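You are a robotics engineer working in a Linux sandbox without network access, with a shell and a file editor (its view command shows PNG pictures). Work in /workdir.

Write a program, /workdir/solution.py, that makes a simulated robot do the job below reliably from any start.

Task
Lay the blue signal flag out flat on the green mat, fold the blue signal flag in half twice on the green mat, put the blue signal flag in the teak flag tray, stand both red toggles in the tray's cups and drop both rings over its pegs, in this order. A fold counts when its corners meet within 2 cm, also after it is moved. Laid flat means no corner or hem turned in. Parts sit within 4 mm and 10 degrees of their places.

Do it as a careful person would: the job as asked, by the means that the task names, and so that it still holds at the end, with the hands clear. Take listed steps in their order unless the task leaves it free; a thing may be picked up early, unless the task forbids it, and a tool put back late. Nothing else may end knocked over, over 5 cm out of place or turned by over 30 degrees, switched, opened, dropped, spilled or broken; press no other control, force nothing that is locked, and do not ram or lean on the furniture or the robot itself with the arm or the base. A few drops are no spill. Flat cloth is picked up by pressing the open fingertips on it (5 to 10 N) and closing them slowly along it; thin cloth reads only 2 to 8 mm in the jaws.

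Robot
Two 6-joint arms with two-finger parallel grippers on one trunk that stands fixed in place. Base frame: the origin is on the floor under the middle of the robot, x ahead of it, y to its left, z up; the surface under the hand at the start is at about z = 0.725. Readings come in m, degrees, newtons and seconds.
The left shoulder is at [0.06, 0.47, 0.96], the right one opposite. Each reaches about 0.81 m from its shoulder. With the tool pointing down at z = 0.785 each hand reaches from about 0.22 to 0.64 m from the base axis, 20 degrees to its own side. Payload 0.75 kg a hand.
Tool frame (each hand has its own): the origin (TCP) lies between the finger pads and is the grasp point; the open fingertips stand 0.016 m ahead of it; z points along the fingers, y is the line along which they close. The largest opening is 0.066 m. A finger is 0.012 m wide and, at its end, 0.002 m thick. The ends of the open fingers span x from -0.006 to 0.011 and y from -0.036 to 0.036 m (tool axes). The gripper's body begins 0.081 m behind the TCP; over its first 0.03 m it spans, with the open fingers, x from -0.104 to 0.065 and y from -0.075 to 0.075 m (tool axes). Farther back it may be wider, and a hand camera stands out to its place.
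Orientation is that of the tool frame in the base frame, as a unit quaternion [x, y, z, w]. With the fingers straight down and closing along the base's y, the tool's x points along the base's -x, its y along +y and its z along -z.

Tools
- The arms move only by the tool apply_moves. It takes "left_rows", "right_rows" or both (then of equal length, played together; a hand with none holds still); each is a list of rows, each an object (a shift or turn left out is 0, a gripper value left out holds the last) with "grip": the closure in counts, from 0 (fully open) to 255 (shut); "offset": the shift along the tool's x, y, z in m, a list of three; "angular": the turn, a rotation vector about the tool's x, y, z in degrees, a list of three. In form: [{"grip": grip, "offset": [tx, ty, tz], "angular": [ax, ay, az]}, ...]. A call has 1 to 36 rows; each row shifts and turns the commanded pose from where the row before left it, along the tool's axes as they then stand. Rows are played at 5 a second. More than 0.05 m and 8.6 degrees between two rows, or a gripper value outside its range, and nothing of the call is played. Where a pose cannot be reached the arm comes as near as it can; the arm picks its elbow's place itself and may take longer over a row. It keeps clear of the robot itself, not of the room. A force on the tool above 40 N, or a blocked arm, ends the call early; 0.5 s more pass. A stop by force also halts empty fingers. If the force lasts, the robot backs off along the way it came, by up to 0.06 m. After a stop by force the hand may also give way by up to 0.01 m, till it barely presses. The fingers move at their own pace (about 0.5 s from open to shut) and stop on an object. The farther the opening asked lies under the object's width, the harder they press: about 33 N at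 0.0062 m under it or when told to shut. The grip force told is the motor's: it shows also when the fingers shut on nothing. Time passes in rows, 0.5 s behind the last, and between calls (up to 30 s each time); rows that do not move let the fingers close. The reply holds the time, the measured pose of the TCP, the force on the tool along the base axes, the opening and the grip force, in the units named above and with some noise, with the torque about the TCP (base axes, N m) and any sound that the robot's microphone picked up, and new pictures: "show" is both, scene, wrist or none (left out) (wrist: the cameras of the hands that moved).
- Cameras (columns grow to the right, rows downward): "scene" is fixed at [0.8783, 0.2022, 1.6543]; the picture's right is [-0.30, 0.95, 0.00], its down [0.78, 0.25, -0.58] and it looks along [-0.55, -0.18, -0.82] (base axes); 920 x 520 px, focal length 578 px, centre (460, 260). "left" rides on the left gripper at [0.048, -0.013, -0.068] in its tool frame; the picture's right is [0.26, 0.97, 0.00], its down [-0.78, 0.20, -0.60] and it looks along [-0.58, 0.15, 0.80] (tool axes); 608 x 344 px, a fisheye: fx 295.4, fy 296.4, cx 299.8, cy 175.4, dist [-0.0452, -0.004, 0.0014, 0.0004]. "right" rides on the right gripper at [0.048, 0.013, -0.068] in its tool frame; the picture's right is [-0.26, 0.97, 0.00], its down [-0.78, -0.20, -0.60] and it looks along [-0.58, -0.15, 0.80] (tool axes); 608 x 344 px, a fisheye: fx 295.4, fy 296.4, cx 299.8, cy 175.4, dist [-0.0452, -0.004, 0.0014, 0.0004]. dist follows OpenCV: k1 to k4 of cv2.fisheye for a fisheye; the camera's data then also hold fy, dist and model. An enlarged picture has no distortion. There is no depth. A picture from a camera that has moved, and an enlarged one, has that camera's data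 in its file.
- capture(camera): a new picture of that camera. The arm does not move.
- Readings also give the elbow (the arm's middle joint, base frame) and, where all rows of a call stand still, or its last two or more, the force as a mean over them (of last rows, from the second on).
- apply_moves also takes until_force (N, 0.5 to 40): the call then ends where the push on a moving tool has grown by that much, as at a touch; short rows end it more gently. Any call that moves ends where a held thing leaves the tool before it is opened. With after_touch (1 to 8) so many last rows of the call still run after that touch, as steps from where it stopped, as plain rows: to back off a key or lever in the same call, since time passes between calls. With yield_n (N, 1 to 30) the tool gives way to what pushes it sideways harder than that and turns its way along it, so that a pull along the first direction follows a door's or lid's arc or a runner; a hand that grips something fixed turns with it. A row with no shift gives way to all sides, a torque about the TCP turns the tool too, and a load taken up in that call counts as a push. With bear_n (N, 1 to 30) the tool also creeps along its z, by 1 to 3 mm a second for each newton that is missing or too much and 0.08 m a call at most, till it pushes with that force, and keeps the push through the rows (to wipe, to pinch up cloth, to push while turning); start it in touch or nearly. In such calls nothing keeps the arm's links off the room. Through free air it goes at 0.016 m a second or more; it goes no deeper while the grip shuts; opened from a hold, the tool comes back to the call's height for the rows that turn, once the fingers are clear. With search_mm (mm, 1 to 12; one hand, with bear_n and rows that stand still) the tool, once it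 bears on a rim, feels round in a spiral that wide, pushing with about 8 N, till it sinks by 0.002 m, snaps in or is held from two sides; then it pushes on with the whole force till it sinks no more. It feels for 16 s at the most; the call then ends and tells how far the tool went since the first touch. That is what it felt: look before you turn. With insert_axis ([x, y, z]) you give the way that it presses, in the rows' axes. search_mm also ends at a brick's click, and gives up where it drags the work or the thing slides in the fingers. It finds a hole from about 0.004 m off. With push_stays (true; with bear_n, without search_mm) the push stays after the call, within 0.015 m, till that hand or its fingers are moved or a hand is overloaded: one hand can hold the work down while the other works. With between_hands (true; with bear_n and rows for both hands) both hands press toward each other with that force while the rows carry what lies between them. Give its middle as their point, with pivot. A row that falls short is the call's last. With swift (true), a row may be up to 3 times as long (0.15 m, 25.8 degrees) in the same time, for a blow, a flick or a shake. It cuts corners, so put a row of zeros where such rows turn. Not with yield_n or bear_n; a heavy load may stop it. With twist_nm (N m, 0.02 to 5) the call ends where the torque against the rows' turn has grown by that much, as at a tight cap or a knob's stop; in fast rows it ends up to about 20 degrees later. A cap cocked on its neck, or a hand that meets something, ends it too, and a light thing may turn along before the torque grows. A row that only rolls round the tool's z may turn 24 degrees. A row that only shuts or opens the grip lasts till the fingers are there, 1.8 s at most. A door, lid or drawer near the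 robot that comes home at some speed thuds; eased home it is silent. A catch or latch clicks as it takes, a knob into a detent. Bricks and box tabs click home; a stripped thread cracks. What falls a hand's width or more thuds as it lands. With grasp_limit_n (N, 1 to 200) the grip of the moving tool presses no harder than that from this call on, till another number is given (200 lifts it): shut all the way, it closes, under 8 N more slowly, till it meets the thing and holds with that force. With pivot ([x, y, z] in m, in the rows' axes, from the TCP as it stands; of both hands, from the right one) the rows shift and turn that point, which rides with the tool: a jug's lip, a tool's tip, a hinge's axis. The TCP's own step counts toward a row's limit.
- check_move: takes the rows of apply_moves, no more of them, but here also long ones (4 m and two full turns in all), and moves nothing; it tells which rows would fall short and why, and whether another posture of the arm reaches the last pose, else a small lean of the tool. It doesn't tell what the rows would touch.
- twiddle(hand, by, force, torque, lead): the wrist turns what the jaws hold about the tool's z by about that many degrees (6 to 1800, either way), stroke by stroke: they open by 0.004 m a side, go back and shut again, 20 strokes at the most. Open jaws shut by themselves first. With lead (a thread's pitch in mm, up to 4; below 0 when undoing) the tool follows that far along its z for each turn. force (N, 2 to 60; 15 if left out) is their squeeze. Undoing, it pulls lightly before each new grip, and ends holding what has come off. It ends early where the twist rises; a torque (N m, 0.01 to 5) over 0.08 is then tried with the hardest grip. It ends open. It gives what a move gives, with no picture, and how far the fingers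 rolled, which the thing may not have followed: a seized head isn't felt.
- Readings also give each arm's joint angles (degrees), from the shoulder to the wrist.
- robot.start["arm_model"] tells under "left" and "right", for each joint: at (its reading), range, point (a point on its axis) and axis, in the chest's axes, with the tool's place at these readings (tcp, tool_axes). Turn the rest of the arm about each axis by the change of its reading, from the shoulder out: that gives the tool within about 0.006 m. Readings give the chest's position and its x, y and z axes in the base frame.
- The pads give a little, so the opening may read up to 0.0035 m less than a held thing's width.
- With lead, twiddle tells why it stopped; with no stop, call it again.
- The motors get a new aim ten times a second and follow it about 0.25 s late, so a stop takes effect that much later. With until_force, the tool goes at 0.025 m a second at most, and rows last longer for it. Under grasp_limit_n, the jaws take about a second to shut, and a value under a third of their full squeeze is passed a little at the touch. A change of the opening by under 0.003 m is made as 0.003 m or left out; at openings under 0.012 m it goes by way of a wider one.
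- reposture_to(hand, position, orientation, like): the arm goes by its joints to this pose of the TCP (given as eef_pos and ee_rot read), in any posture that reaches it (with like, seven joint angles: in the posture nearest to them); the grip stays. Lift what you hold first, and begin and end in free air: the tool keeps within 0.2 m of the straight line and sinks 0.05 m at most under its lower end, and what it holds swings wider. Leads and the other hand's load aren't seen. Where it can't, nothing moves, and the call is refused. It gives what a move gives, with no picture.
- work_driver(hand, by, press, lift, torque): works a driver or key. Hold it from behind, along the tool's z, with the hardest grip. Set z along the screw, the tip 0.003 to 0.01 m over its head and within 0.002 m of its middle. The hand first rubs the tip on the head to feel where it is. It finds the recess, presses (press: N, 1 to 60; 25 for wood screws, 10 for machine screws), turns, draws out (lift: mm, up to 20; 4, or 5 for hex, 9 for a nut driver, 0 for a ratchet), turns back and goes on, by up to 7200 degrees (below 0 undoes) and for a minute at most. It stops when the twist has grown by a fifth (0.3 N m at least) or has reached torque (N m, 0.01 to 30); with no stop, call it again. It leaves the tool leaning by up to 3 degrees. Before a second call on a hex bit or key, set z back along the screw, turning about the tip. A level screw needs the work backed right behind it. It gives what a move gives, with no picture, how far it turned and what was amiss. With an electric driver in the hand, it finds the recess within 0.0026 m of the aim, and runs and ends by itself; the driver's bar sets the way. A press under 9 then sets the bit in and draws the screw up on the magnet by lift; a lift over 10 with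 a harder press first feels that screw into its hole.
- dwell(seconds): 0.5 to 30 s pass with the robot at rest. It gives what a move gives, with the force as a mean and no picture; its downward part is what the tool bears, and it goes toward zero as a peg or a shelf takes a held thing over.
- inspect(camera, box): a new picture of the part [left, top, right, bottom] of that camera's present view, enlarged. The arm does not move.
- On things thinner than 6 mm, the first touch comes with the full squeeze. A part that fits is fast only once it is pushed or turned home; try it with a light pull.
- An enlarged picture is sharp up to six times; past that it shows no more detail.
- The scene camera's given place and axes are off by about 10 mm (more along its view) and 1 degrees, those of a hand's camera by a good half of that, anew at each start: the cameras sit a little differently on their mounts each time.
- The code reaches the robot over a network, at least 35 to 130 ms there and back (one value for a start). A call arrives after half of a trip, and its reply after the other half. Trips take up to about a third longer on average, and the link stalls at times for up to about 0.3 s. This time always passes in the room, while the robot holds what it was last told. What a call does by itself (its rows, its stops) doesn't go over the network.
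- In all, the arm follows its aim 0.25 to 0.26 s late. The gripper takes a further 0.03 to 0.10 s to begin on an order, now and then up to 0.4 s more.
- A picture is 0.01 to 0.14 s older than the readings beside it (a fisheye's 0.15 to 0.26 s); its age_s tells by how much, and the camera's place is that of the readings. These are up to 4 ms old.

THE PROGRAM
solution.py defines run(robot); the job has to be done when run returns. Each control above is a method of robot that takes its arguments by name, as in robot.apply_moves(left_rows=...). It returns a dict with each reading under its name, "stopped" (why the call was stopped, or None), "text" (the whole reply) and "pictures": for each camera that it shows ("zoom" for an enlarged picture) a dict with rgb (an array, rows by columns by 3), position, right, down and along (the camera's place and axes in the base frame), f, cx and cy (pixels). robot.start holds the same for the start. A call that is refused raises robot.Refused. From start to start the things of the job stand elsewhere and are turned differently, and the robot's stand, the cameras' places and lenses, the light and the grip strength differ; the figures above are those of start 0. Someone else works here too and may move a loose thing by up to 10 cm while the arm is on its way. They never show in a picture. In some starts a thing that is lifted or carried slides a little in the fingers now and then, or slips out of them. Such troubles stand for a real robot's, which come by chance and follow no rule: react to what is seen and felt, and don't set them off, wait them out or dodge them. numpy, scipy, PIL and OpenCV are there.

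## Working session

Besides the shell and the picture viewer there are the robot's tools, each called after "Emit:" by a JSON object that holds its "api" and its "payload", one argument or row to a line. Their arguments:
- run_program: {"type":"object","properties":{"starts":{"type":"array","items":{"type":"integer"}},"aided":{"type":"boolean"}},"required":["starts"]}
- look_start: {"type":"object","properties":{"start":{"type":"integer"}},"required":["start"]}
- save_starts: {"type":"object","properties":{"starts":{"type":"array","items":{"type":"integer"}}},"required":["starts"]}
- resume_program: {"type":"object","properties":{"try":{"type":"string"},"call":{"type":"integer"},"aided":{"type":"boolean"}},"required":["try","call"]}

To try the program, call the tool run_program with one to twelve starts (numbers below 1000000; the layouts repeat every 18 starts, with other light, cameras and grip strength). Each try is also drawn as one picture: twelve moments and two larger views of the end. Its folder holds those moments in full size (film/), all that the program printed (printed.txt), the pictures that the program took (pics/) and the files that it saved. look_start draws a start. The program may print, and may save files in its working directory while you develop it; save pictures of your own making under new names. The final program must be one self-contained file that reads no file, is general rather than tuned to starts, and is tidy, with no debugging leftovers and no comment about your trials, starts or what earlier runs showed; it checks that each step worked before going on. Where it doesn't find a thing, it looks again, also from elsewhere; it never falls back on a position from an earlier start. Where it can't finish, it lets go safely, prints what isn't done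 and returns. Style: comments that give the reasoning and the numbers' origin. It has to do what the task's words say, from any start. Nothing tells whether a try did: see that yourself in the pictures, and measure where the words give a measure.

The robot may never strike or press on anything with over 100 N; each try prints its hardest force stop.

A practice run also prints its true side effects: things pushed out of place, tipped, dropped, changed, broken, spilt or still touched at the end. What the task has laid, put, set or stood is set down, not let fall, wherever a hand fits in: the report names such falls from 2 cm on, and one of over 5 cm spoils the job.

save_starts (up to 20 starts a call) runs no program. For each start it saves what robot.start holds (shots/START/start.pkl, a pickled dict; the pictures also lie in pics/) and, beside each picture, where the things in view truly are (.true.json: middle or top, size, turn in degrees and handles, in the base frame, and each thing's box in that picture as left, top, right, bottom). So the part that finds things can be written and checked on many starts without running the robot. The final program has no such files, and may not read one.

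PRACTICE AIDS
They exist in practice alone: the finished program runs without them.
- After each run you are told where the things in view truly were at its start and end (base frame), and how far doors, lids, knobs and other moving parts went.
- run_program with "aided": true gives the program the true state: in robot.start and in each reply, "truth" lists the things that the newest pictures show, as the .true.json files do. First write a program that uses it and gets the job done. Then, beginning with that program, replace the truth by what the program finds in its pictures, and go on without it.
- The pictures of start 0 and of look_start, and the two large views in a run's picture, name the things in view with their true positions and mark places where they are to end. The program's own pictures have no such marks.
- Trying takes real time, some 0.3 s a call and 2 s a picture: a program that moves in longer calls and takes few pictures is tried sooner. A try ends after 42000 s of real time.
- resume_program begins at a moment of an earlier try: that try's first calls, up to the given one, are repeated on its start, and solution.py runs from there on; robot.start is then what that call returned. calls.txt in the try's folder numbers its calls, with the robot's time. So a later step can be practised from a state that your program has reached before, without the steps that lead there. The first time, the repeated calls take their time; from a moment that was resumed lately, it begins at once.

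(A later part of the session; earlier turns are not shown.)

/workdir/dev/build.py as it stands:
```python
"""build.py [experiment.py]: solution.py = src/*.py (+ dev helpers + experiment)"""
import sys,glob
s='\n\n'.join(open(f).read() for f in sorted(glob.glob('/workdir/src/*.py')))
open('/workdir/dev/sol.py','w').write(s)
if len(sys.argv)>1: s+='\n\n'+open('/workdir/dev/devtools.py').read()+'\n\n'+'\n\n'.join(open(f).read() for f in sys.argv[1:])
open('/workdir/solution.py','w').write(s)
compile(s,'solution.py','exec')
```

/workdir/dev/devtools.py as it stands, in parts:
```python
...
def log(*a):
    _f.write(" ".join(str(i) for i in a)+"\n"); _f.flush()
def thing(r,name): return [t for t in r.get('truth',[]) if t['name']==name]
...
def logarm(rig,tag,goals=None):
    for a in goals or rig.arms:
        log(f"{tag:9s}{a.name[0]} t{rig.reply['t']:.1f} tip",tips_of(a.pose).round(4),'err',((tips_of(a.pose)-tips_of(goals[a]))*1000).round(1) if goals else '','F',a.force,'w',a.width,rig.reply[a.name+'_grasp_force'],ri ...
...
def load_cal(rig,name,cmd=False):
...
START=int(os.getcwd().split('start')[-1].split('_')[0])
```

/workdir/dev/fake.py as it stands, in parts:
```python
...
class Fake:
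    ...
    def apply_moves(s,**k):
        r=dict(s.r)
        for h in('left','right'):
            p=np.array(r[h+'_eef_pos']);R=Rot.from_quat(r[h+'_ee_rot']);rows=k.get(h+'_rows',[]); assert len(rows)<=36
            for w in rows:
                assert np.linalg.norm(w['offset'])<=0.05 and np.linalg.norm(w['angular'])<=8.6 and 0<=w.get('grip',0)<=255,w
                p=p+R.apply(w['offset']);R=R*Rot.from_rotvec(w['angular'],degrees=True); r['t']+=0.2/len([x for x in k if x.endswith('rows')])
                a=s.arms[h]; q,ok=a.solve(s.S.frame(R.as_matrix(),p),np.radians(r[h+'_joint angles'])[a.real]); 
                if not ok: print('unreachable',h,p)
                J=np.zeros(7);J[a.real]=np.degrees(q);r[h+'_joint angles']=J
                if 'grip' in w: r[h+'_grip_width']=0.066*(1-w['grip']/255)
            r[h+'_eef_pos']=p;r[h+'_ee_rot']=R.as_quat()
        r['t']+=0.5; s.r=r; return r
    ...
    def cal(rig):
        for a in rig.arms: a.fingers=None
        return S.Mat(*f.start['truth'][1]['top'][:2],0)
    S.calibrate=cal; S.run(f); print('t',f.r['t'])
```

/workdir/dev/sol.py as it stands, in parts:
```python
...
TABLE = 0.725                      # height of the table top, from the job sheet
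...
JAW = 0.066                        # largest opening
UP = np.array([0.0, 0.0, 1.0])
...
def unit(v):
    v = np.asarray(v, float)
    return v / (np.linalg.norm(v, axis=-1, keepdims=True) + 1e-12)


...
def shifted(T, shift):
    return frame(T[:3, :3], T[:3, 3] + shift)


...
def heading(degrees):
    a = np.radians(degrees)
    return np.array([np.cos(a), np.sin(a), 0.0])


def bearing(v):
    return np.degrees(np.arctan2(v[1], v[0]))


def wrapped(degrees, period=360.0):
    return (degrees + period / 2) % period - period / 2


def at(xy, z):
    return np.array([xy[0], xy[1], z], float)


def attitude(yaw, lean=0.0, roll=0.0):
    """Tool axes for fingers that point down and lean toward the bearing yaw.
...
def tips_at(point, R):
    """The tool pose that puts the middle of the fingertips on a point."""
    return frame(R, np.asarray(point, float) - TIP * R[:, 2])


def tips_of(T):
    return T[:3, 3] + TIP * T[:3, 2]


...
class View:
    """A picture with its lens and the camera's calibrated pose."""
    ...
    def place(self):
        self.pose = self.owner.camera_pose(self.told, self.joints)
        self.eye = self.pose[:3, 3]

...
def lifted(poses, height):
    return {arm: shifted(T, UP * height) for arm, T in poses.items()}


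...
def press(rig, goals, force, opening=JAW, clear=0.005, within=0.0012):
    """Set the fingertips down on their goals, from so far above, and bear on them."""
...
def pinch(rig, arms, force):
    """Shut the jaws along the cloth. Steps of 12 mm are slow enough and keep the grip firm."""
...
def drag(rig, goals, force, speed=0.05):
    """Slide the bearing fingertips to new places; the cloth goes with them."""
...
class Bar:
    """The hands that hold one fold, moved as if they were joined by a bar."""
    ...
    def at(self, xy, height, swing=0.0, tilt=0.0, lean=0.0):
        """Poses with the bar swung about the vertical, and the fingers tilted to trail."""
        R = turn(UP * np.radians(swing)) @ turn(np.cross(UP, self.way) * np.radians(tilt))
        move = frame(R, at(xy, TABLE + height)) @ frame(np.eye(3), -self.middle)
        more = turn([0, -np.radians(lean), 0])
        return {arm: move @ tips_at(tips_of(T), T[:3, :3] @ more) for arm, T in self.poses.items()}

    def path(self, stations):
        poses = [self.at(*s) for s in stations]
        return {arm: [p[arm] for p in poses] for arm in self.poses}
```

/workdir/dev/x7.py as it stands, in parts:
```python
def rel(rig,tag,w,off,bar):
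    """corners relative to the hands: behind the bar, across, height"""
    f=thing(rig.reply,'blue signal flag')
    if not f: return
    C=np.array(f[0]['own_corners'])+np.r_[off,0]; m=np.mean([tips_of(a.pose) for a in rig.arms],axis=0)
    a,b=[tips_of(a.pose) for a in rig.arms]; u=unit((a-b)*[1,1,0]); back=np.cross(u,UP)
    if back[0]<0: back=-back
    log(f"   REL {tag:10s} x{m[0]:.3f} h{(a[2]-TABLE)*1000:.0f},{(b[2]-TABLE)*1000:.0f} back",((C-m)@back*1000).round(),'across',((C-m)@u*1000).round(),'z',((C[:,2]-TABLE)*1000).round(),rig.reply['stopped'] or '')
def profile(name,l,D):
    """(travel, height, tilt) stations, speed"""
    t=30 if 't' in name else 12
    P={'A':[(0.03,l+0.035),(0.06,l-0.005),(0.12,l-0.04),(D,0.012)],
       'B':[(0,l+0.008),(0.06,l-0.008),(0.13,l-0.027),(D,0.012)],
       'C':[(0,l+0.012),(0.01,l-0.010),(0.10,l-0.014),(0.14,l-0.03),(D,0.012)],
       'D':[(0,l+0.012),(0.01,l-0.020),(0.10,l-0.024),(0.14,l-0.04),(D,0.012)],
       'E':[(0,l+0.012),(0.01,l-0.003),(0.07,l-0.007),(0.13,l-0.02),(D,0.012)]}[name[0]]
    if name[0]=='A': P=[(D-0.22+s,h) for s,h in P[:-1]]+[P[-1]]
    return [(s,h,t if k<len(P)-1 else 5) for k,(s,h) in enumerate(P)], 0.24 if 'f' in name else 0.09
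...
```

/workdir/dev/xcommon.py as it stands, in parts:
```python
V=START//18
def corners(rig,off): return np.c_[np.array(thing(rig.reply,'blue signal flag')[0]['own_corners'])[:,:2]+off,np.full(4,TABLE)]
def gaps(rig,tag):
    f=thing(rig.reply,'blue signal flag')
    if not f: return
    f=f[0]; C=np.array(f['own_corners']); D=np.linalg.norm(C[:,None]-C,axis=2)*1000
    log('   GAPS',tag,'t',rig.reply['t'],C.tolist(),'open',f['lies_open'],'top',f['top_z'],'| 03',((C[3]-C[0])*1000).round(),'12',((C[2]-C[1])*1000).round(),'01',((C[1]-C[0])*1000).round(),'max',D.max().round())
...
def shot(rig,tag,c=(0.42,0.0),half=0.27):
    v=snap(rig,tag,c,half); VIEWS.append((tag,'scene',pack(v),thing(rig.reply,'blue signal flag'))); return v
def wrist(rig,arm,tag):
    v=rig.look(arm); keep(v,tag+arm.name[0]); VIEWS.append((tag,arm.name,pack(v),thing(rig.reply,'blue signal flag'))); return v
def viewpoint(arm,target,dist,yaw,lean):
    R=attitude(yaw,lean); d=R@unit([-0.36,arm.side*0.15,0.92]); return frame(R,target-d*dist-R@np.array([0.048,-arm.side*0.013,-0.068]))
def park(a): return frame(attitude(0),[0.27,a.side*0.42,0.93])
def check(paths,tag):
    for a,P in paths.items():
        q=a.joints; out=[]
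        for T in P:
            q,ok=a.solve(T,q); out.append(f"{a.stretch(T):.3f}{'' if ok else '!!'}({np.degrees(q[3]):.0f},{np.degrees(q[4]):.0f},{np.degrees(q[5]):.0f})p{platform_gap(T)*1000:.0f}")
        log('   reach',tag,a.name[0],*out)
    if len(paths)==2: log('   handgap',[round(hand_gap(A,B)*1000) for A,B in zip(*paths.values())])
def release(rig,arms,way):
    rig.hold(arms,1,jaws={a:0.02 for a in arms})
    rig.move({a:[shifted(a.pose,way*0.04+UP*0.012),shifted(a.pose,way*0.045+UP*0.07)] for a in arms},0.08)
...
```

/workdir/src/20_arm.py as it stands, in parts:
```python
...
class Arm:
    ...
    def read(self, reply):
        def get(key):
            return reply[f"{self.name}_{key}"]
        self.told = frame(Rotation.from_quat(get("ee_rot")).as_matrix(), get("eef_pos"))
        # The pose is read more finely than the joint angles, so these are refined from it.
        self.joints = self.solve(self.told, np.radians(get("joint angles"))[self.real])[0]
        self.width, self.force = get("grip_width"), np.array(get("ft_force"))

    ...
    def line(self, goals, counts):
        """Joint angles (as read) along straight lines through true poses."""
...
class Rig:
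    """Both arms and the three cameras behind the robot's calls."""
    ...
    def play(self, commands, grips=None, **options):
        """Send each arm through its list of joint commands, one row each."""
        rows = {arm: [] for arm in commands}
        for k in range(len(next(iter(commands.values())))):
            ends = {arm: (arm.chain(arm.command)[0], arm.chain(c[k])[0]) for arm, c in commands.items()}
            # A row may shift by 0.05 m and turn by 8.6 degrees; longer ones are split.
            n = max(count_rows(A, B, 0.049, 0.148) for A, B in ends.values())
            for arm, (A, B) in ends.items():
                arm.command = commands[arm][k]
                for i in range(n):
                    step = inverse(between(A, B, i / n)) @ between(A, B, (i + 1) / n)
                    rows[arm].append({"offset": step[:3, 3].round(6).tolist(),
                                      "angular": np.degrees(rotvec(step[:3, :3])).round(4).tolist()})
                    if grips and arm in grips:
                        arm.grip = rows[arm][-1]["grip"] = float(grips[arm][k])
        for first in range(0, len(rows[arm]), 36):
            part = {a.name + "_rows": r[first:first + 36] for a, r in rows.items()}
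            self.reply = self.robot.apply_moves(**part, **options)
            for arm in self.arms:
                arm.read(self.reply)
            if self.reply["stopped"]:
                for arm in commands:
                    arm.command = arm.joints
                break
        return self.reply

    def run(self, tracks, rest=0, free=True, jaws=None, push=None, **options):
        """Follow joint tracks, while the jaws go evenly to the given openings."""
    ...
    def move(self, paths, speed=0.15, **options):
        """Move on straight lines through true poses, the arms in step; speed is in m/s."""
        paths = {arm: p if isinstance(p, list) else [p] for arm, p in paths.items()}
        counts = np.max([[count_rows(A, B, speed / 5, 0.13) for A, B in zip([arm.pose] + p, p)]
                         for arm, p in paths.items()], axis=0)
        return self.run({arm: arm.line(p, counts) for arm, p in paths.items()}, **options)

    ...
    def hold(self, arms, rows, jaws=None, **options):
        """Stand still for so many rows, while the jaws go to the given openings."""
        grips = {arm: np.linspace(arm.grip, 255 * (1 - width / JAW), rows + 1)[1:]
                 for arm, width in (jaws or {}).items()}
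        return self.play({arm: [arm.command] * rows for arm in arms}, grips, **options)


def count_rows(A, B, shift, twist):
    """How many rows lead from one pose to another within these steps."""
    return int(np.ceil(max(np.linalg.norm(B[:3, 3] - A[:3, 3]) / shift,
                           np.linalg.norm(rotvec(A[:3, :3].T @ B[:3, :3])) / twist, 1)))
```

View /workdir/dev/m.png

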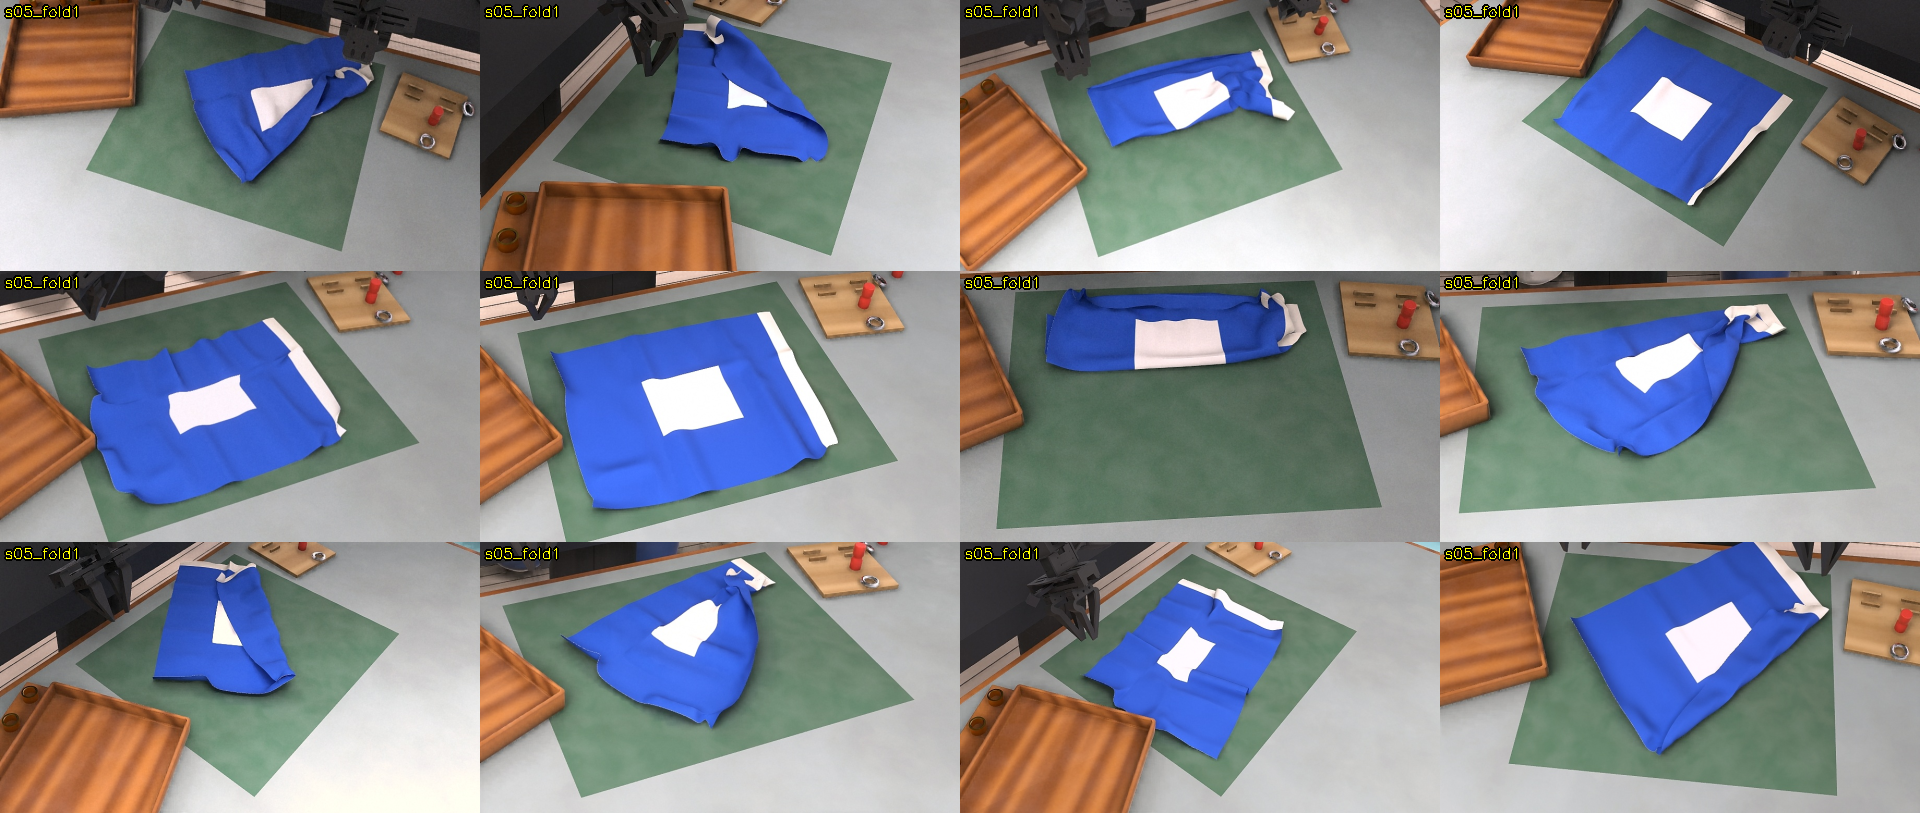

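```bash
cd /workdir; f(){ sed -E 's/ +/ /g; s/\[ /[/g; s/\. / /g; s/\.\]/]/g; s/np.float64//g; s/ REL //' | cut -c1-200; }; for s in 0 54 72 162 198; do echo "== $s fold2"; sed -n '/pinch2 r/,$p' runs/010_start$s/log.txt | grep -E "REL" | f | awk '{print} /^L2/{exit}'; done; for s in 18 54 72 90 126 162 198; do echo "== $s fold1"; grep REL runs/010_start$s/log.txt | f | awk '{print} /^L1/{exit}'; done
```

```text
== 0 fold2
hang x0.537 h174,182 back [1 18 64 -63] across [127 86 123 93] z [54 48 48 65] 
Ct x0.529 h133,139 back [-9 10 32 -68] across [121 82 131 91] z [11 8 3 24] 
Ct x0.438 h131,131 back [48 46 72 -30] across [121 87 125 99] z [20 11 10 9] 
Ct x0.399 h121,122 back [69 66 95 -1] across [118 83 121 105] z [20 12 13 1] 
L2 Ct x0.298 h18,16 back [123 129 143 83] across [114 75 121 97] z [0 10 0 0] 
== 54 fold2
hang x0.541 h182,178 back [-26 -7 10 -16] across [-11 -23 77 47] z [0 12 39 38] 
Ct x0.528 h134,141 back [-51 30 16 -18] across [-10 -29 66 44] z [2 0 0 0] 
Ct x0.439 h128,132 back [-0 79 54 33] across [-21 -22 70 52] z [1 0 0 0] 
Ct x0.399 h121,121 back [25 98 74 53] across [-21 -18 74 56] z [0 0 0 0] 
L2 Ct x0.298 h17,13 back [114 156 146 131] across [-10 -25 73 59] z [0 6 2 0] 
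== 72 fold2
hang x0.540 h183,182 back [-18 -6 24 -34] across [55 20 75 46] z [47 49 28 52] 
Bt x0.477 h134,134 back [9 39 66 -28] across [57 25 75 49] z [0 17 0 5] 
Bt x0.409 h126,125 back [40 46 76 7] across [62 26 76 50] z [0 14 0 0] 
L2 Bt x0.298 h20,18 back [128 130 161 95] across [57 18 67 45] z [0 1 0 0] 
== 162 fold2
hang x0.540 h181,181 back [12 0 -30 26] across [-63 -36 -80 -50] z [47 47 40 48] 
Ct x0.527 h140,132 back [16 -10 -36 34] across [-57 -25 -68 -42] z [1 18 0 1] 
Ct x0.438 h130,131 back [50 43 13 60] across [-67 -29 -76 -52] z [8 10 0 8] 
Ct x0.399 h122,121 back [61 59 35 72] across [-68 -28 -77 -52] z [4 5 0 5] 
L2 Ct x0.297 h17,18 back [130 126 106 136] across [-67 -25 -74 -49] z [10 2 0 17] 
== 198 fold2
hang x0.541 h182,184 back [-2 3 -30 35] across [-60 -74 -93 -67] z [34 46 37 46] 
Dt x0.527 h130,130 back [24 -3 -45 42] across [-62 -69 -87 -66] z [0 0 0 0] 
Dt x0.438 h118,118 back [77 65 -10 78] across [-57 -57 -97 -60] z [8 0 0 10] 
Dt x0.400 h111,111 back [93 79 9 95] across [-57 -55 -100 -60] z [7 0 0 8] 
L2 Dt x0.295 h20,16 back [138 129 33 137] across [-59 -57 -91 -63] z [25 11 0 26] 
== 18 fold1
hang x0.537 h153,153 back [1 -29 -13 32] across [187 -172 -187 174] z [34 42 47 50] 
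Ct x0.524 h108,108 back [15 -16 9 34] across [188 -174 -189 174] z [0 0 2 5] 
Ct x0.435 h100,100 back [48 40 41 51] across [188 -190 -190 183] z [0 0 0 6] 
Ct x0.395 h88,88 back [64 57 61 59] across [188 -189 -189 189] z [1 0 0 4] 
L1 Ct x0.290 h15,14 back [115 107 106 106] across [188 -189 -189 187] z [3 2 2 11] 
== 54 fold1
hang x0.536 h152,153 back [-19 -27 13 24] across [185 -173 -190 174] z [39 46 46 46] 
B x0.475 h104,104 back [42 13 41 57] across [188 -177 -190 177] z [4 0 3 10] 
B x0.406 h93,93 back [41 36 56 44] across [190 -178 -187 189] z [0 0 0 6] 
L1 B x0.291 h15,16 back [102 87 107 103] across [191 -172 -187 190] z [4 0 0 9] 
== 72 fold1
hang x0.482 h153,152 back [-11 -22 36 45] across [184 -173 -178 173] z [34 30 22 54] 
A x0.451 h111,115 back [-2 -2 63 30] across [187 -176 -183 174] z [0 1 0 6] 
A x0.389 h73,77 back [76 68 104 86] across [186 -190 -184 176] z [3 0 0 9] 
L1 A x0.293 h18,16 back [110 113 131 104] across [191 -187 -182 189] z [5 0 0 12] 
== 90 fold1
hang x0.536 h149,151 back [-18 -9 26 19] across [188 -172 -184 172] z [32 32 37 44] 
Ct x0.525 h110,108 back [-19 2 35 27] across [176 -180 -182 172] z [1 3 0 5] 
Ct x0.435 h100,99 back [50 7 63 56] across [189 -174 -186 186] z [0 0 0 9] 
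Ct x0.394 h87,88 back [71 38 77 73] across [190 -173 -186 186] z [0 0 0 10] 
L1 Ct x0.291 h15,13 back [108 114 117 108] across [193 -175 -185 189] z [2 0 0 12] 
== 126 fold1
hang x0.537 h152,150 back [-17 -21 31 26] across [184 -173 -188 170] z [33 38 46 46] 
B x0.474 h104,106 back [51 27 38 55] across [183 -190 -192 178] z [2 0 4 9] 
B x0.406 h92,92 back [67 35 53 64] across [184 -194 -190 182] z [2 0 0 8] 
L1 B x0.291 h16,15 back [114 99 107 108] across [186 -193 -191 185] z [2 0 3 8] 
== 162 fold1
hang x0.538 h154,151 back [-16 -16 35 27] across [184 -173 -182 171] z [31 33 35 48] 
Ct x0.524 h108,109 back [11 -3 42 24] across [186 -172 -183 167] z [0 0 0 1] 
Ct x0.436 h100,99 back [57 12 57 59] across [185 -162 -185 173] z [0 0 0 6] 
Ct x0.395 h88,89 back [78 28 70 74] across [183 -163 -185 173] z [1 0 0 10] 
L1 Ct x0.290 h14,13 back [118 77 120 108] across [186 -160 -185 186] z [4 1 0 12] 
== 198 fold1
hang x0.537 h152,149 back [-24 -21 66 45] across [190 -166 -184 165] z [32 33 54 28] 
B x0.475 h104,104 back [35 30 65 86] across [184 -177 -193 177] z [0 0 12 7] 
B x0.406 h93,94 back [66 50 72 81] across [188 -176 -194 182] z [0 0 6 1] 
L1 B x0.293 h15,16 back [112 97 112 128] across [188 -178 -192 181] z [3 0 5 11] 
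```

```bash
cd /workdir; f(){ sed -E 's/ +/ /g; s/\[ /[/g; s/\. / /g; s/\.\]/]/g; s/np.float64//g; s/ REL //' | cut -c1-200; }; for s in 18 126 90 54 72; do echo "== $s fold1"; grep -E "REL (hang|L1)" runs/010_start$s/log.txt | f | head -8; done; ls runs/005_start0 runs/008_start0
```

```text
== 18 fold1
hang x0.537 h153,153 back [1 -29 -13 32] across [187 -172 -187 174] z [34 42 47 50] 
L1 Ct x0.290 h15,14 back [115 107 106 106] across [188 -189 -189 187] z [3 2 2 11] 
hang x0.535 h150,150 back [18 -12 9 34] across [188 -183 -189 178] z [39 42 44 51] 
L1 D x0.293 h16,15 back [110 100 104 101] across [189 -186 -187 189] z [5 12 14 10] 
hang x0.480 h150,149 back [35 20 33 45] across [186 -187 -187 179] z [44 46 48 56] 
L1 Af x0.296 h14,14 back [111 100 104 102] across [188 -187 -187 188] z [6 13 15 12] 
hang x0.538 h151,150 back [39 24 35 49] across [186 -187 -188 179] z [46 48 51 60] 
L1 Bt x0.291 h15,15 back [111 101 104 101] across [189 -187 -186 189] z [6 12 15 11] 
== 126 fold1
hang x0.537 h152,150 back [-17 -21 31 26] across [184 -173 -188 170] z [33 38 46 46] 
L1 B x0.291 h16,15 back [114 99 107 108] across [186 -193 -191 185] z [2 0 3 8] 
hang x0.536 h151,151 back [-7 -3 35 41] across [180 -180 -189 172] z [31 38 48 50] 
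L1 Et x0.291 h15,15 back [115 101 106 108] across [187 -193 -189 180] z [3 0 1 8] 
hang x0.533 h149,151 back [-11 -5 38 38] across [181 -183 -188 170] z [29 41 51 48] 
L1 Cf x0.298 h12,12 back [113 101 104 105] across [186 -192 -190 183] z [11 1 1 11] 
hang x0.537 h152,151 back [2 -4 46 45] across [181 -184 -187 173] z [38 44 56 55] 
L1 Ct x0.291 h14,14 back [110 98 104 103] across [185 -193 -190 182] z [12 3 2 11] 
== 90 fold1
hang x0.536 h149,151 back [-18 -9 26 19] across [188 -172 -184 172] z [32 32 37 44] 
L1 Ct x0.291 h15,13 back [108 114 117 108] across [193 -175 -185 189] z [2 0 0 12] 
hang x0.534 h148,150 back [-9 4 48 31] across [185 -181 -183 174] z [30 38 44 44] 
L1 D x0.292 h14,14 back [110 112 116 108] across [185 -176 -186 186] z [11 0 0 20] 
hang x0.480 h150,148 back [14 3 48 31] across [187 -178 -185 178] z [36 32 41 47] 
L1 Af x0.295 h12,13 back [112 112 116 107] across [184 -176 -185 185] z [10 0 0 18] 
hang x0.536 h150,153 back [22 12 58 40] across [184 -179 -187 176] z [37 38 54 51] 
L1 Bt x0.290 h13,13 back [112 113 116 107] across [183 -177 -186 185] z [10 0 0 18] 
== 54 fold1
hang x0.536 h152,153 back [-19 -27 13 24] across [185 -173 -190 174] z [39 46 46 46] 
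L1 B x0.291 h15,16 back [102 87 107 103] across [191 -172 -187 190] z [4 0 0 9] 
hang x0.535 h150,151 back [-10 -19 11 26] across [187 -165 -190 178] z [39 56 44 46] 
L1 Et x0.291 h14,15 back [103 88 107 103] across [191 -173 -188 189] z [4 0 0 9] 
hang x0.533 h153,151 back [-14 -17 11 27] across [188 -167 -189 176] z [46 56 45 52] 
L1 Cf x0.296 h9,11 back [101 85 105 105] across [190 -173 -189 188] z [3 0 0 9] 
hang x0.536 h152,153 back [-14 -12 17 25] across [185 -169 -190 176] z [44 61 49 50] 
L1 Ct x0.291 h16,14 back [101 84 106 101] across [191 -173 -187 190] z [3 0 3 9] 
== 72 fold1
hang x0.482 h153,152 back [-11 -22 36 45] across [184 -173 -178 173] z [34 30 22 54] 
L1 A x0.293 h18,16 back [110 113 131 104] across [191 -187 -182 189] z [5 0 0 12] 
hang x0.536 h149,152 back [12 -21 42 46] across [186 -177 -182 174] z [34 33 24 51] 
L1 C x0.292 h15,14 back [111 85 131 106] across [190 -154 -183 188] z [5 0 4 12] 
hang x0.535 h149,151 back [7 -9 42 41] across [187 -161 -182 177] z [34 51 24 49] 
L1 Bf x0.298 h15,14 back [110 87 131 106] across [192 -153 -182 188] z [5 0 14 14] 
hang x0.535 h148,151 back [10 -8 43 42] across [188 -159 -182 176] z [35 51 24 49] 
L1 B x0.291 h18,16 back [109 85 131 105] across [193 -153 -182 189] z [5 0 10 12] 
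runs/005_start0:
cal.pkl
calls.txt
film
film.png
log.txt
pics
printed.txt
s01_press.jpg
s02_L.jpg
s03_R.jpg
s04_shut.jpg
s05_L.jpg
s06_R.jpg
s07_lift.jpg
s08_L.jpg
s09_pull.jpg
solution.py

runs/008_start0:
cal.pkl
calls.txt
film
film.png
hand.pkl
log.txt
pics
printed.txt
s01_R.jpg
s02_Rz.jpg
s03_L.jpg
s04_Lz.jpg
s05_R.jpg
s06_Rz.jpg
s07_L.jpg
s08_Lz.jpg
s09_R.jpg
s10_Rz.jpg
s11_L.jpg
s12_Lz.jpg
s13_R.jpg
s14_L.jpg
s15_Lz.jpg
s16_R.jpg
s17_L.jpg
s18_Lz.jpg
s19_hand.jpg
s20_hand.jpg
s21_hand.jpg
s22_hand.jpg
s23_hand.jpg
s24_hand.jpg
s25_hand.jpg
s26_hand.jpg
s27_hand.jpg
s28_hand.jpg
s29_hand.jpg
s30_hand.jpg
solution.py
```

```bash
cd /workdir; python3 - <<'EOF'
s=open('src/20_arm.py').read()
s=s.replace("""            n = max(count_rows(A, B, 0.049, 0.148) for A, B in ends.values())""","""            scale = 3 if options.get("swift") else 1
            n = max(count_rows(A, B, 0.049 * scale, 0.148 * scale) for A, B in ends.values())""")
s=s.replace("longer ones are split.","swift ones by three times that.")
open('src/20_arm.py','w').write(s)
s=open('dev/fake.py').read()
s=s.replace("assert np.linalg.norm(w['offset'])<=0.05 and np.linalg.norm(w['angular'])<=8.6","assert np.linalg.norm(w['offset'])<=0.05*(3 if k.get('swift') else 1) and np.linalg.norm(w['angular'])<=8.6*(3 if k.get('swift') else 1)")
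s=s.replace("S.calibrate=cal;","S.FAKE=True; S.calibrate=cal; S.load_cal=lambda rig,*a,**k: cal(rig);")
open('dev/fake.py','w').write(s)
s=open('dev/xcommon.py').read()
s=s.replace("def corners(rig,off): return","""FAKE=False
def corners(rig,off,stage=0):
    if FAKE and stage==1: return np.array([[.27,.19,TABLE],[.27,-.18,TABLE],[.57,-.18,TABLE],[.57,.19,TABLE]])
    if FAKE and stage==2: return np.array([[.425,.19,TABLE],[.425,-.18,TABLE],[.425,-.18,TABLE],[.425,.19,TABLE]])
    return""")
x=open('dev/x7.py').read()
s+=x[:x.index('def profile')]
open('dev/xcommon.py','w').write(s)
EOF
cat > dev/x8.py <<'EOF'
def fling(rig,bar,stations):
    P=bar.path(stations); check(P,'fling')
    rig.run({a:a.line(p,[1]*len(p)) for a,p in P.items()},swift=True,rest=1)
    logarm(rig,'flung',{a:p[-1] for a,p in P.items()})
def lay(rig,bar,mode,l,e,w,sw,D,off,tag,t=20):
    def S(s,h,tilt=t): return (e-w*(D-s),h,sw,tilt)
    if mode=='G':
        rig.move(bar.path([S(0,l+0.03)]),0.12,rest=1); rel(rig,'hang',w,off,bar)
        P=bar.path([S(0,l+0.012),S(0.01,l-0.010),S(0.09,l-0.014),S(0.125,l-0.03),S(D,0.012,5)]); check(P,'G'); rig.move(P,0.09)
    else:
        pre=mode[-1]=='p'
        rig.move(bar.path([S(0.11 if pre else 0,l+0.03)]),0.12,rest=2); rel(rig,'hang',w,off,bar)
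        st=[S(0.055,l+0.035),S(0,l+0.035)] if pre else []
        if mode[1]=='1': st+=[S(0.10,l-0.005),S(D-0.012,0.032+max(l-0.125,0),8)]
        if mode[1]=='2': st+=[S(0.135,l-0.03),S(D-0.012,0.032,8)]
        if mode[1]=='0': st+=[S(0.07,l+0.005),S(0.14,l*0.6),S(D-0.012,0.03,8)]
        fling(rig,bar,st+[S(D-0.005,0.025,6)]); rel(rig,mode,w,off,bar)
        rig.move(bar.path([S(D,0.012,5)]),0.06)
    rel(rig,tag+' '+mode,w,off,bar); gaps(rig,tag+' '+mode)
def run2(robot):
    rig=Rig(robot); L,R=rig.arms
    mat=load_cal(rig,f'/workdir/runs/010_start{START}/cal.pkl'); rig.scene_view=View(robot.start['pictures']['scene'],rig.scene)
    off=mat.place[:2]-thing(robot.start,'green mat')[0]['top'][:2]
    unc,m1,m2,ccw,diag=[(1,'G','F1',0,0),(1,'G','F1p',0,0),(1,'G','F2',0,0),(1,'G','G',0,45),(0,'F1','F0p',0,0),(0,'F1','F1',0,30),(1,'F1','F2p',0,0),(0,'F2','F1p',1,0),
                        (0,'F1p','F1',1,0),(0,'F1p','G',0,45),(0,'F0p','F1p',0,30),(0,'F0','F2',1,0)][V%12]
    log('mode',unc,m1,m2,'ccw' if ccw else 'cw',diag)
    C=corners(rig,off); my=mat.place[1]
    eL=unit(C[3]-C[0]); eR=unit(C[2]-C[1]); s=0.135; F=6
    pL=C[0]+s*eL+0.012*np.cross(eL,UP); pR=C[1]+s*eR-0.02*np.cross(eR,UP)
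    G={L:tips_at(pL,attitude(bearing(eL)-90,10)),R:tips_at(pR,attitude(bearing(eR)+90,10))}
    if unc:
        d=heading(bearing(eR)+45); w0=[0.042,0.05,0.042,0.06,0,0,0.05][V]; cl=[0.010,0.012,0.018,0.02,0,0,0.02][V]
        T=tips_at(C[1]+d*(0.003+w0/2),attitude(bearing(d)-90,0))
        rig.move({L:shifted(G[L],[0,0.12,0.12]),R:shifted(T,UP*0.06)},0.22)
        press(rig,{R:T},5,opening=w0,clear=0.012); gaps(rig,'pressed')
        rig.hold([R],2,jaws={R:w0-cl}); gaps(rig,'ridge'); wrist(rig,R,'ridge')
        rig.hold([R],2,jaws={R:w0})
        rig.move({R:shifted(R.pose,UP*0.06)},0.1); gaps(rig,'UNC')
    rig.move(lifted(G,0.08),0.22)
    press(rig,G,F,within=0.004)
    iL=(tips_of(L.pose)-C[0])@np.cross(eL,UP); iR=-(tips_of(R.pose)-C[1])@np.cross(eR,UP)
    def spread(W): return {L:tips_at([0.42-0.15+s,my+W/2-iL,TABLE],attitude(-90,10)),R:tips_at([0.42-0.15+s,my-W/2+iR,TABLE],attitude(90,10))}
    drag(rig,spread(0.366),F); gaps(rig,'drag'); log('sep',np.linalg.norm(tips_of(L.pose)-tips_of(R.pose))+iL+iR)
    rig.run({a:[a.joints]*3 for a in rig.arms},push={a:-UP*1.0 for a in rig.arms})
    rig.move({a:[shifted(a.pose,UP*0.004),shifted(a.pose,UP*0.008),shifted(a.pose,UP*0.04)] for a in rig.arms},0.1); gaps(rig,'FLAT')
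    shot(rig,'flat')
    # fold 1
    C=corners(rig,off,1); mL=(C[0]+C[3])/2; mR=(C[1]+C[2])/2; u=unit(mL-mR); way=np.cross(UP,u)
    inset=0.02; bias=0.001
    G={L:tips_at(mL-inset*u-bias*way,attitude(bearing(-u),10)),R:tips_at(mR+inset*u-bias*way,attitude(bearing(u),10))}
    press(rig,G,8); pinch(rig,[L,R],8); gaps(rig,'shut')
    bar=Bar(G,way); sw=wrapped(180-bearing(way)); l=0.117; e=np.array([0.315,my]); w=np.array([-1,0])
    rig.move(bar.path([(bar.middle,0.04),(bar.middle,l+0.03)]),0.1)
    lay(rig,bar,m1,l,e,w,sw,0.23,off,'L1')
    release(rig,[L,R],at(w,0)*0.5); gaps(rig,'FOLD1')
    rig.move({a:shifted(a.pose,[0.04,a.side*0.1,0.08]) for a in rig.arms},0.2); shot(rig,'fold1')
    # fold 2
    far,near=(L,R) if ccw else (R,L); sg=1 if ccw else -1
    F2=9
    C=corners(rig,off,2); mL=(C[0]+C[3])/2; mR=(C[1]+C[2])/2; u=unit(mL-mR); a0=np.cross(u,UP); hem=(mL+mR)/2
    hem=hem+a0*(np.sort((C-hem)@a0)[1:3].mean())
    pf=hem-a0*0.018; pn=hem-a0*0.122
    if pn[0]<0.298: pn=pn+a0*min(0.298-pn[0],0.012)
    G={far:tips_at(pf,attitude(bearing(a0),0)),near:tips_at(pn,attitude(bearing(a0),25))}
    check({a:[T] for a,T in G.items()},'pinch2')
    rig.move({far:shifted(G[far],UP*0.07+u*sg*0.1),near:shifted(G[near],UP*0.07-u*sg*0.1)},0.2)
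    rig.move(lifted(G,0.06),0.15)
    press(rig,G,F2,clear=0.012); pinch(rig,[L,R],F2); gaps(rig,'shut2')
    bar=Bar(G,u*sg); sw=wrapped(180-(8+diag)*sg-bearing(u*sg)); w=heading(180-8*sg)[:2]; l=0.145; e=np.array([0.31+0.0005*diag,0.02*sg]); m=bar.middle[:2]; m2=np.array([0.35,0.03*sg])
    st=[(m,0.04),(m2,l+0.02)]+[(m2+(0.02*k,-0.005*k*sg),l+0.03,sw*k/4,3*k,0) for k in range(1,5)]
    P=bar.path(st); check(P,'f2')
    rig.move(P,0.1); gaps(rig,'swung')
    lay(rig,bar,m2,l,e,w,sw,0.235-0.0013*diag,off,'L2',30 if not diag else 20)
    release(rig,[L,R],at(w,0)*0.5); gaps(rig,'FOLD2')
    mid=at(e-0.065*w,TABLE)
    rig.move({L:[shifted(L.pose,[0.03,0.1,0.08]),park(L)],R:[shifted(R.pose,[0.03,-0.1,0.08]),viewpoint(R,mid,0.27,50,0)]},0.22,jaws={L:JAW,R:JAW},rest=1); v=wrist(rig,R,'fold2')
EOF
python3 dev/build.py dev/xcommon.py dev/x8.py; for s in 18 54 90 126; do python3 dev/fake.py $s | tail -3; grep -E "mode|reach (G|fling|pinch2)|handgap" /tmp/fake_start$s/log.txt | cut -c1-200 | tail -6; done
```

```text
   reach G r 0.503(-3,44,-56)p253 0.491(-4,40,-55)p243 0.428(-9,32,-45)p163 0.399(-13,27,-37)p128 0.361(7,23,-48)p49
   handgap [152, 152, 152, 152, 152]
   reach pinch2 r 0.589(0,74,54)p164
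   reach pinch2 l 0.491(-34,46,95)p19
   handgap [21]
   handgap [21, 21, 21, 21, 21, 21]
   reach G r 0.503(-3,44,-56)p253 0.491(-4,40,-55)p243 0.428(-9,32,-45)p163 0.399(-13,27,-37)p128 0.361(7,23,-48)p49
   handgap [152, 152, 152, 152, 152]
   reach pinch2 r 0.589(0,74,54)p164
   reach pinch2 l 0.491(-34,46,95)p19
   handgap [21]
   handgap [21, 21, 21, 21, 21, 21]
   reach fling r 0.422(-10,33,-43)p153 0.362(1,24,-43)p55 0.362(5,25,-46)p52
   handgap [152, 152, 152]
   reach pinch2 r 0.589(0,74,54)p164
   reach pinch2 l 0.491(-34,46,95)p19
   handgap [21]
   handgap [21, 21, 21, 21, 21, 21]
   reach fling r 0.392(-15,27,-35)p118 0.362(1,24,-43)p55 0.362(5,25,-46)p52
   handgap [152, 152, 152]
   reach pinch2 l 0.580(0,71,53)p164
   reach pinch2 r 0.500(-33,48,94)p19
   handgap [21]
   handgap [21, 21, 21, 21, 21, 21]Traceback (most recent call last):
  File "/workdir/dev/fake.py", line 30, in <module>
    S.FAKE=True; S.calibrate=cal; S.load_cal=lambda rig,*a,**k: cal(rig); S.run(f); print('t',f.r['t'])
                                                                          ~~~~~^^^
  File "/workdir/solution.py", line 849, in run
    try: run2(robot)
         ~~~~^^^^^^^
  File "/workdir/solution.py", line 933, in run2
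    lay(rig,bar,m2,l,e,w,sw,0.235-0.0013*diag,off,'L2',30 if not diag else 20)
    ~~~^^^^^^^^^^^^^^^^^^^^^^^^^^^^^^^^^^^^^^^^^^^^^^^^^^^^^^^^^^^^^^^^^^^^^^^
  File "/workdir/solution.py", line 867, in lay
    if mode=='G':
       ^^^^^^^^^
ValueError: The truth value of an array with more than one element is ambiguous. Use a.any() or a.all()
Traceback (most recent call last):
  File "/workdir/dev/fake.py", line 30, in <module>
    S.FAKE=True; S.calibrate=cal; S.load_cal=lambda rig,*a,**k: cal(rig); S.run(f); print('t',f.r['t'])
                                                                          ~~~~~^^^
  File "/workdir/solution.py", line 849, in run
    try: run2(robot)
         ~~~~^^^^^^^
  File "/workdir/solution.py", line 933, in run2
    lay(rig,bar,m2,l,e,w,sw,0.235-0.0013*diag,off,'L2',30 if not diag else 20)
    ~~~^^^^^^^^^^^^^^^^^^^^^^^^^^^^^^^^^^^^^^^^^^^^^^^^^^^^^^^^^^^^^^^^^^^^^^^
  File "/workdir/solution.py", line 867, in lay
    if mode=='G':
       ^^^^^^^^^
ValueError: The truth value of an array with more than one element is ambiguous. Use a.any() or a.all()
Traceback (most recent call last):
  File "/workdir/dev/fake.py", line 30, in <module>
    S.FAKE=True; S.calibrate=cal; S.load_cal=lambda rig,*a,**k: cal(rig); S.run(f); print('t',f.r['t'])
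                                                                          ~~~~~^^^
  File "/workdir/solution.py", line 849, in run
    try: run2(robot)
         ~~~~^^^^^^^
  File "/workdir/solution.py", line 933, in run2
    lay(rig,bar,m2,l,e,w,sw,0.235-0.0013*diag,off,'L2',30 if not diag else 20)
    ~~~^^^^^^^^^^^^^^^^^^^^^^^^^^^^^^^^^^^^^^^^^^^^^^^^^^^^^^^^^^^^^^^^^^^^^^^
  File "/workdir/solution.py", line 867, in lay
    if mode=='G':
       ^^^^^^^^^
ValueError: The truth value of an array with more than one element is ambiguous. Use a.any() or a.all()
Traceback (most recent call last):
  File "/workdir/dev/fake.py", line 30, in <module>
    S.FAKE=True; S.calibrate=cal; S.load_cal=lambda rig,*a,**k: cal(rig); S.run(f); print('t',f.r['t'])
                                                                          ~~~~~^^^
  File "/workdir/solution.py", line 849, in run
    try: run2(robot)
         ~~~~^^^^^^^
  File "/workdir/solution.py", line 933, in run2
    lay(rig,bar,m2,l,e,w,sw,0.235-0.0013*diag,off,'L2',30 if not diag else 20)
    ~~~^^^^^^^^^^^^^^^^^^^^^^^^^^^^^^^^^^^^^^^^^^^^^^^^^^^^^^^^^^^^^^^^^^^^^^^
  File "/workdir/solution.py", line 867, in lay
    if mode=='G':
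       ^^^^^^^^^
ValueError: The truth value of an array with more than one element is ambiguous. Use a.any() or a.all()
```

```bash
cd /workdir; sed -i 's/m2=np.array(\[0.35,0.03\*sg\])/mm=np.array([0.35,0.03*sg])/; s/st=\[(m,0.04),(m2,l+0.02)\]+\[(m2+/st=[(m,0.04),(mm,l+0.02)]+[(mm+/' dev/x8.py; python3 dev/build.py dev/xcommon.py dev/x8.py; for s in 18 54 90 126; do python3 dev/fake.py $s 2>&1| tail -3; grep -E "reach (G|fling|f2)" /tmp/fake_start$s/log.txt | cut -c1-200 | tail -4; done
```

```text
t 82.69999999999956
   reach f2 r 0.589(0,78,54)p164 0.576(0,86,52)p159 0.569(1,83,70)p169 0.556(0,76,89)p171 0.545(-3,72,111)p161 0.544(-8,71,135)p158
   reach f2 l 0.489(-32,50,92)p19 0.536(-26,70,81)p103 0.504(-24,59,58)p111 0.480(-19,48,31)p110 0.471(-9,42,-3)p122 0.481(7,41,-41)p140
   reach fling r 0.541(-24,57,143)p189 0.581(-21,64,135)p243 0.501(-29,48,153)p144 0.464(-8,48,146)p55 0.463(-6,46,145)p51
   reach fling l 0.473(-16,28,-30)p175 0.505(-8,31,-41)p229 0.441(-30,22,-12)p130 0.411(10,18,-34)p37 0.411(18,15,-41)p33
t 84.29999999999951
   reach f2 r 0.589(0,78,54)p164 0.576(0,86,52)p159 0.578(2,86,59)p174 0.577(2,82,66)p188 0.574(3,78,74)p200 0.570(2,74,82)p210
   reach f2 l 0.489(-32,50,92)p19 0.536(-26,70,81)p103 0.528(-25,67,69)p111 0.518(-25,63,58)p110 0.510(-25,59,46)p108 0.502(-25,55,34)p114
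   reach G r 0.601(4,75,77)p279 0.588(4,67,77)p270 0.524(3,51,82)p190 0.494(2,44,85)p156 0.505(0,50,90)p120
   reach G l 0.533(-31,57,28)p164 0.525(-32,55,31)p154 0.496(-35,55,42)p80 0.485(-37,54,49)p52 0.444(-37,29,63)p1
t 64.9000000000004
   reach f2 r 0.589(0,78,54)p164 0.576(0,86,52)p159 0.575(1,85,63)p172 0.569(2,80,74)p184 0.563(1,75,86)p190 0.557(-2,71,99)p187
   reach f2 l 0.489(-32,50,92)p19 0.536(-26,70,81)p103 0.520(-25,64,66)p111 0.504(-24,58,50)p110 0.491(-22,51,33)p108 0.483(-19,45,13)p117
   reach fling r 0.515(-5,50,103)p167 0.486(-3,49,108)p100 0.487(-2,48,108)p96
   reach fling l 0.469(-33,43,26)p85 0.426(-31,26,39)p16 0.423(-33,22,42)p5
t 65.10000000000039
   reach f2 l 0.581(0,75,53)p164 0.576(0,86,52)p159 0.569(1,83,70)p169 0.556(0,76,89)p171 0.545(-3,72,111)p161 0.543(-8,71,134)p158
   reach f2 r 0.499(-31,51,91)p19 0.536(-26,70,81)p103 0.505(-24,59,58)p111 0.481(-19,48,31)p110 0.472(-9,42,-3)p122 0.481(7,41,-41)p140
   reach fling l 0.541(-24,57,143)p189 0.581(-21,64,135)p243 0.501(-29,48,153)p144 0.464(-8,48,146)p55 0.463(-6,46,145)p51
   reach fling r 0.473(-16,28,-30)p175 0.505(-8,31,-41)p229 0.441(-30,22,-12)p130 0.411(10,18,-34)p37 0.411(18,15,-41)p33
```

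```bash
cd /workdir; python3 - <<'EOF'
s=open('dev/x8.py').read()
s=s.replace("def lay(rig,bar,mode,l,e,w,sw,D,off,tag,t=20):\n    def S(s,h,tilt=t): return (e-w*(D-s),h,sw,tilt)","def lay(rig,bar,mode,l,e,w,sw,D,off,tag,t=20,dsw=0):\n    def S(s,h,tilt=t): return (e-w*(D-s),h,sw+dsw*min(1,max(0,(s-0.03)/(D-0.05))),tilt)")
s=s.replace("e=np.array([0.31+0.0005*diag,0.02*sg])","e=np.array([0.31,0.02*sg])").replace("0.235-0.0013*diag,off,'L2',30 if not diag else 20)","0.235-0.001*diag,off,'L2',30 if not diag else 20,diag*sg)")
open('dev/x8.py','w').write(s)
EOF
python3 dev/build.py dev/xcommon.py dev/x8.py; for s in 54 90 180; do python3 dev/fake.py $s 2>&1| tail -3; grep -E "reach (G|fling)" /tmp/fake_start$s/log.txt | cut -c1-200 | tail -2; done
```

```text
t 85.69999999999943
   reach G r 0.595(4,72,78)p270 0.583(4,65,78)p260 0.504(-7,48,110)p150 0.474(-15,45,132)p101 0.462(-5,45,145)p48
   reach G l 0.526(-31,57,29)p155 0.518(-33,54,33)p145 0.455(-34,39,24)p77 0.428(-33,29,16)p58 0.411(22,14,-45)p29
t 65.70000000000036
   reach fling r 0.506(-11,51,123)p143 0.464(-8,48,146)p55 0.463(-6,46,145)p51
   reach fling l 0.449(-27,33,7)p92 0.411(10,18,-34)p37 0.411(18,15,-41)p33
t 65.50000000000037
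   reach fling r 0.552(-5,62,105)p199 0.598(-2,75,95)p260 0.506(-11,51,123)p143 0.464(-8,48,146)p55 0.463(-6,46,145)p51
   reach fling l 0.485(-25,44,9)p127 0.516(-24,48,7)p174 0.449(-27,33,7)p92 0.411(10,18,-34)p37 0.411(18,15,-41)p33
```

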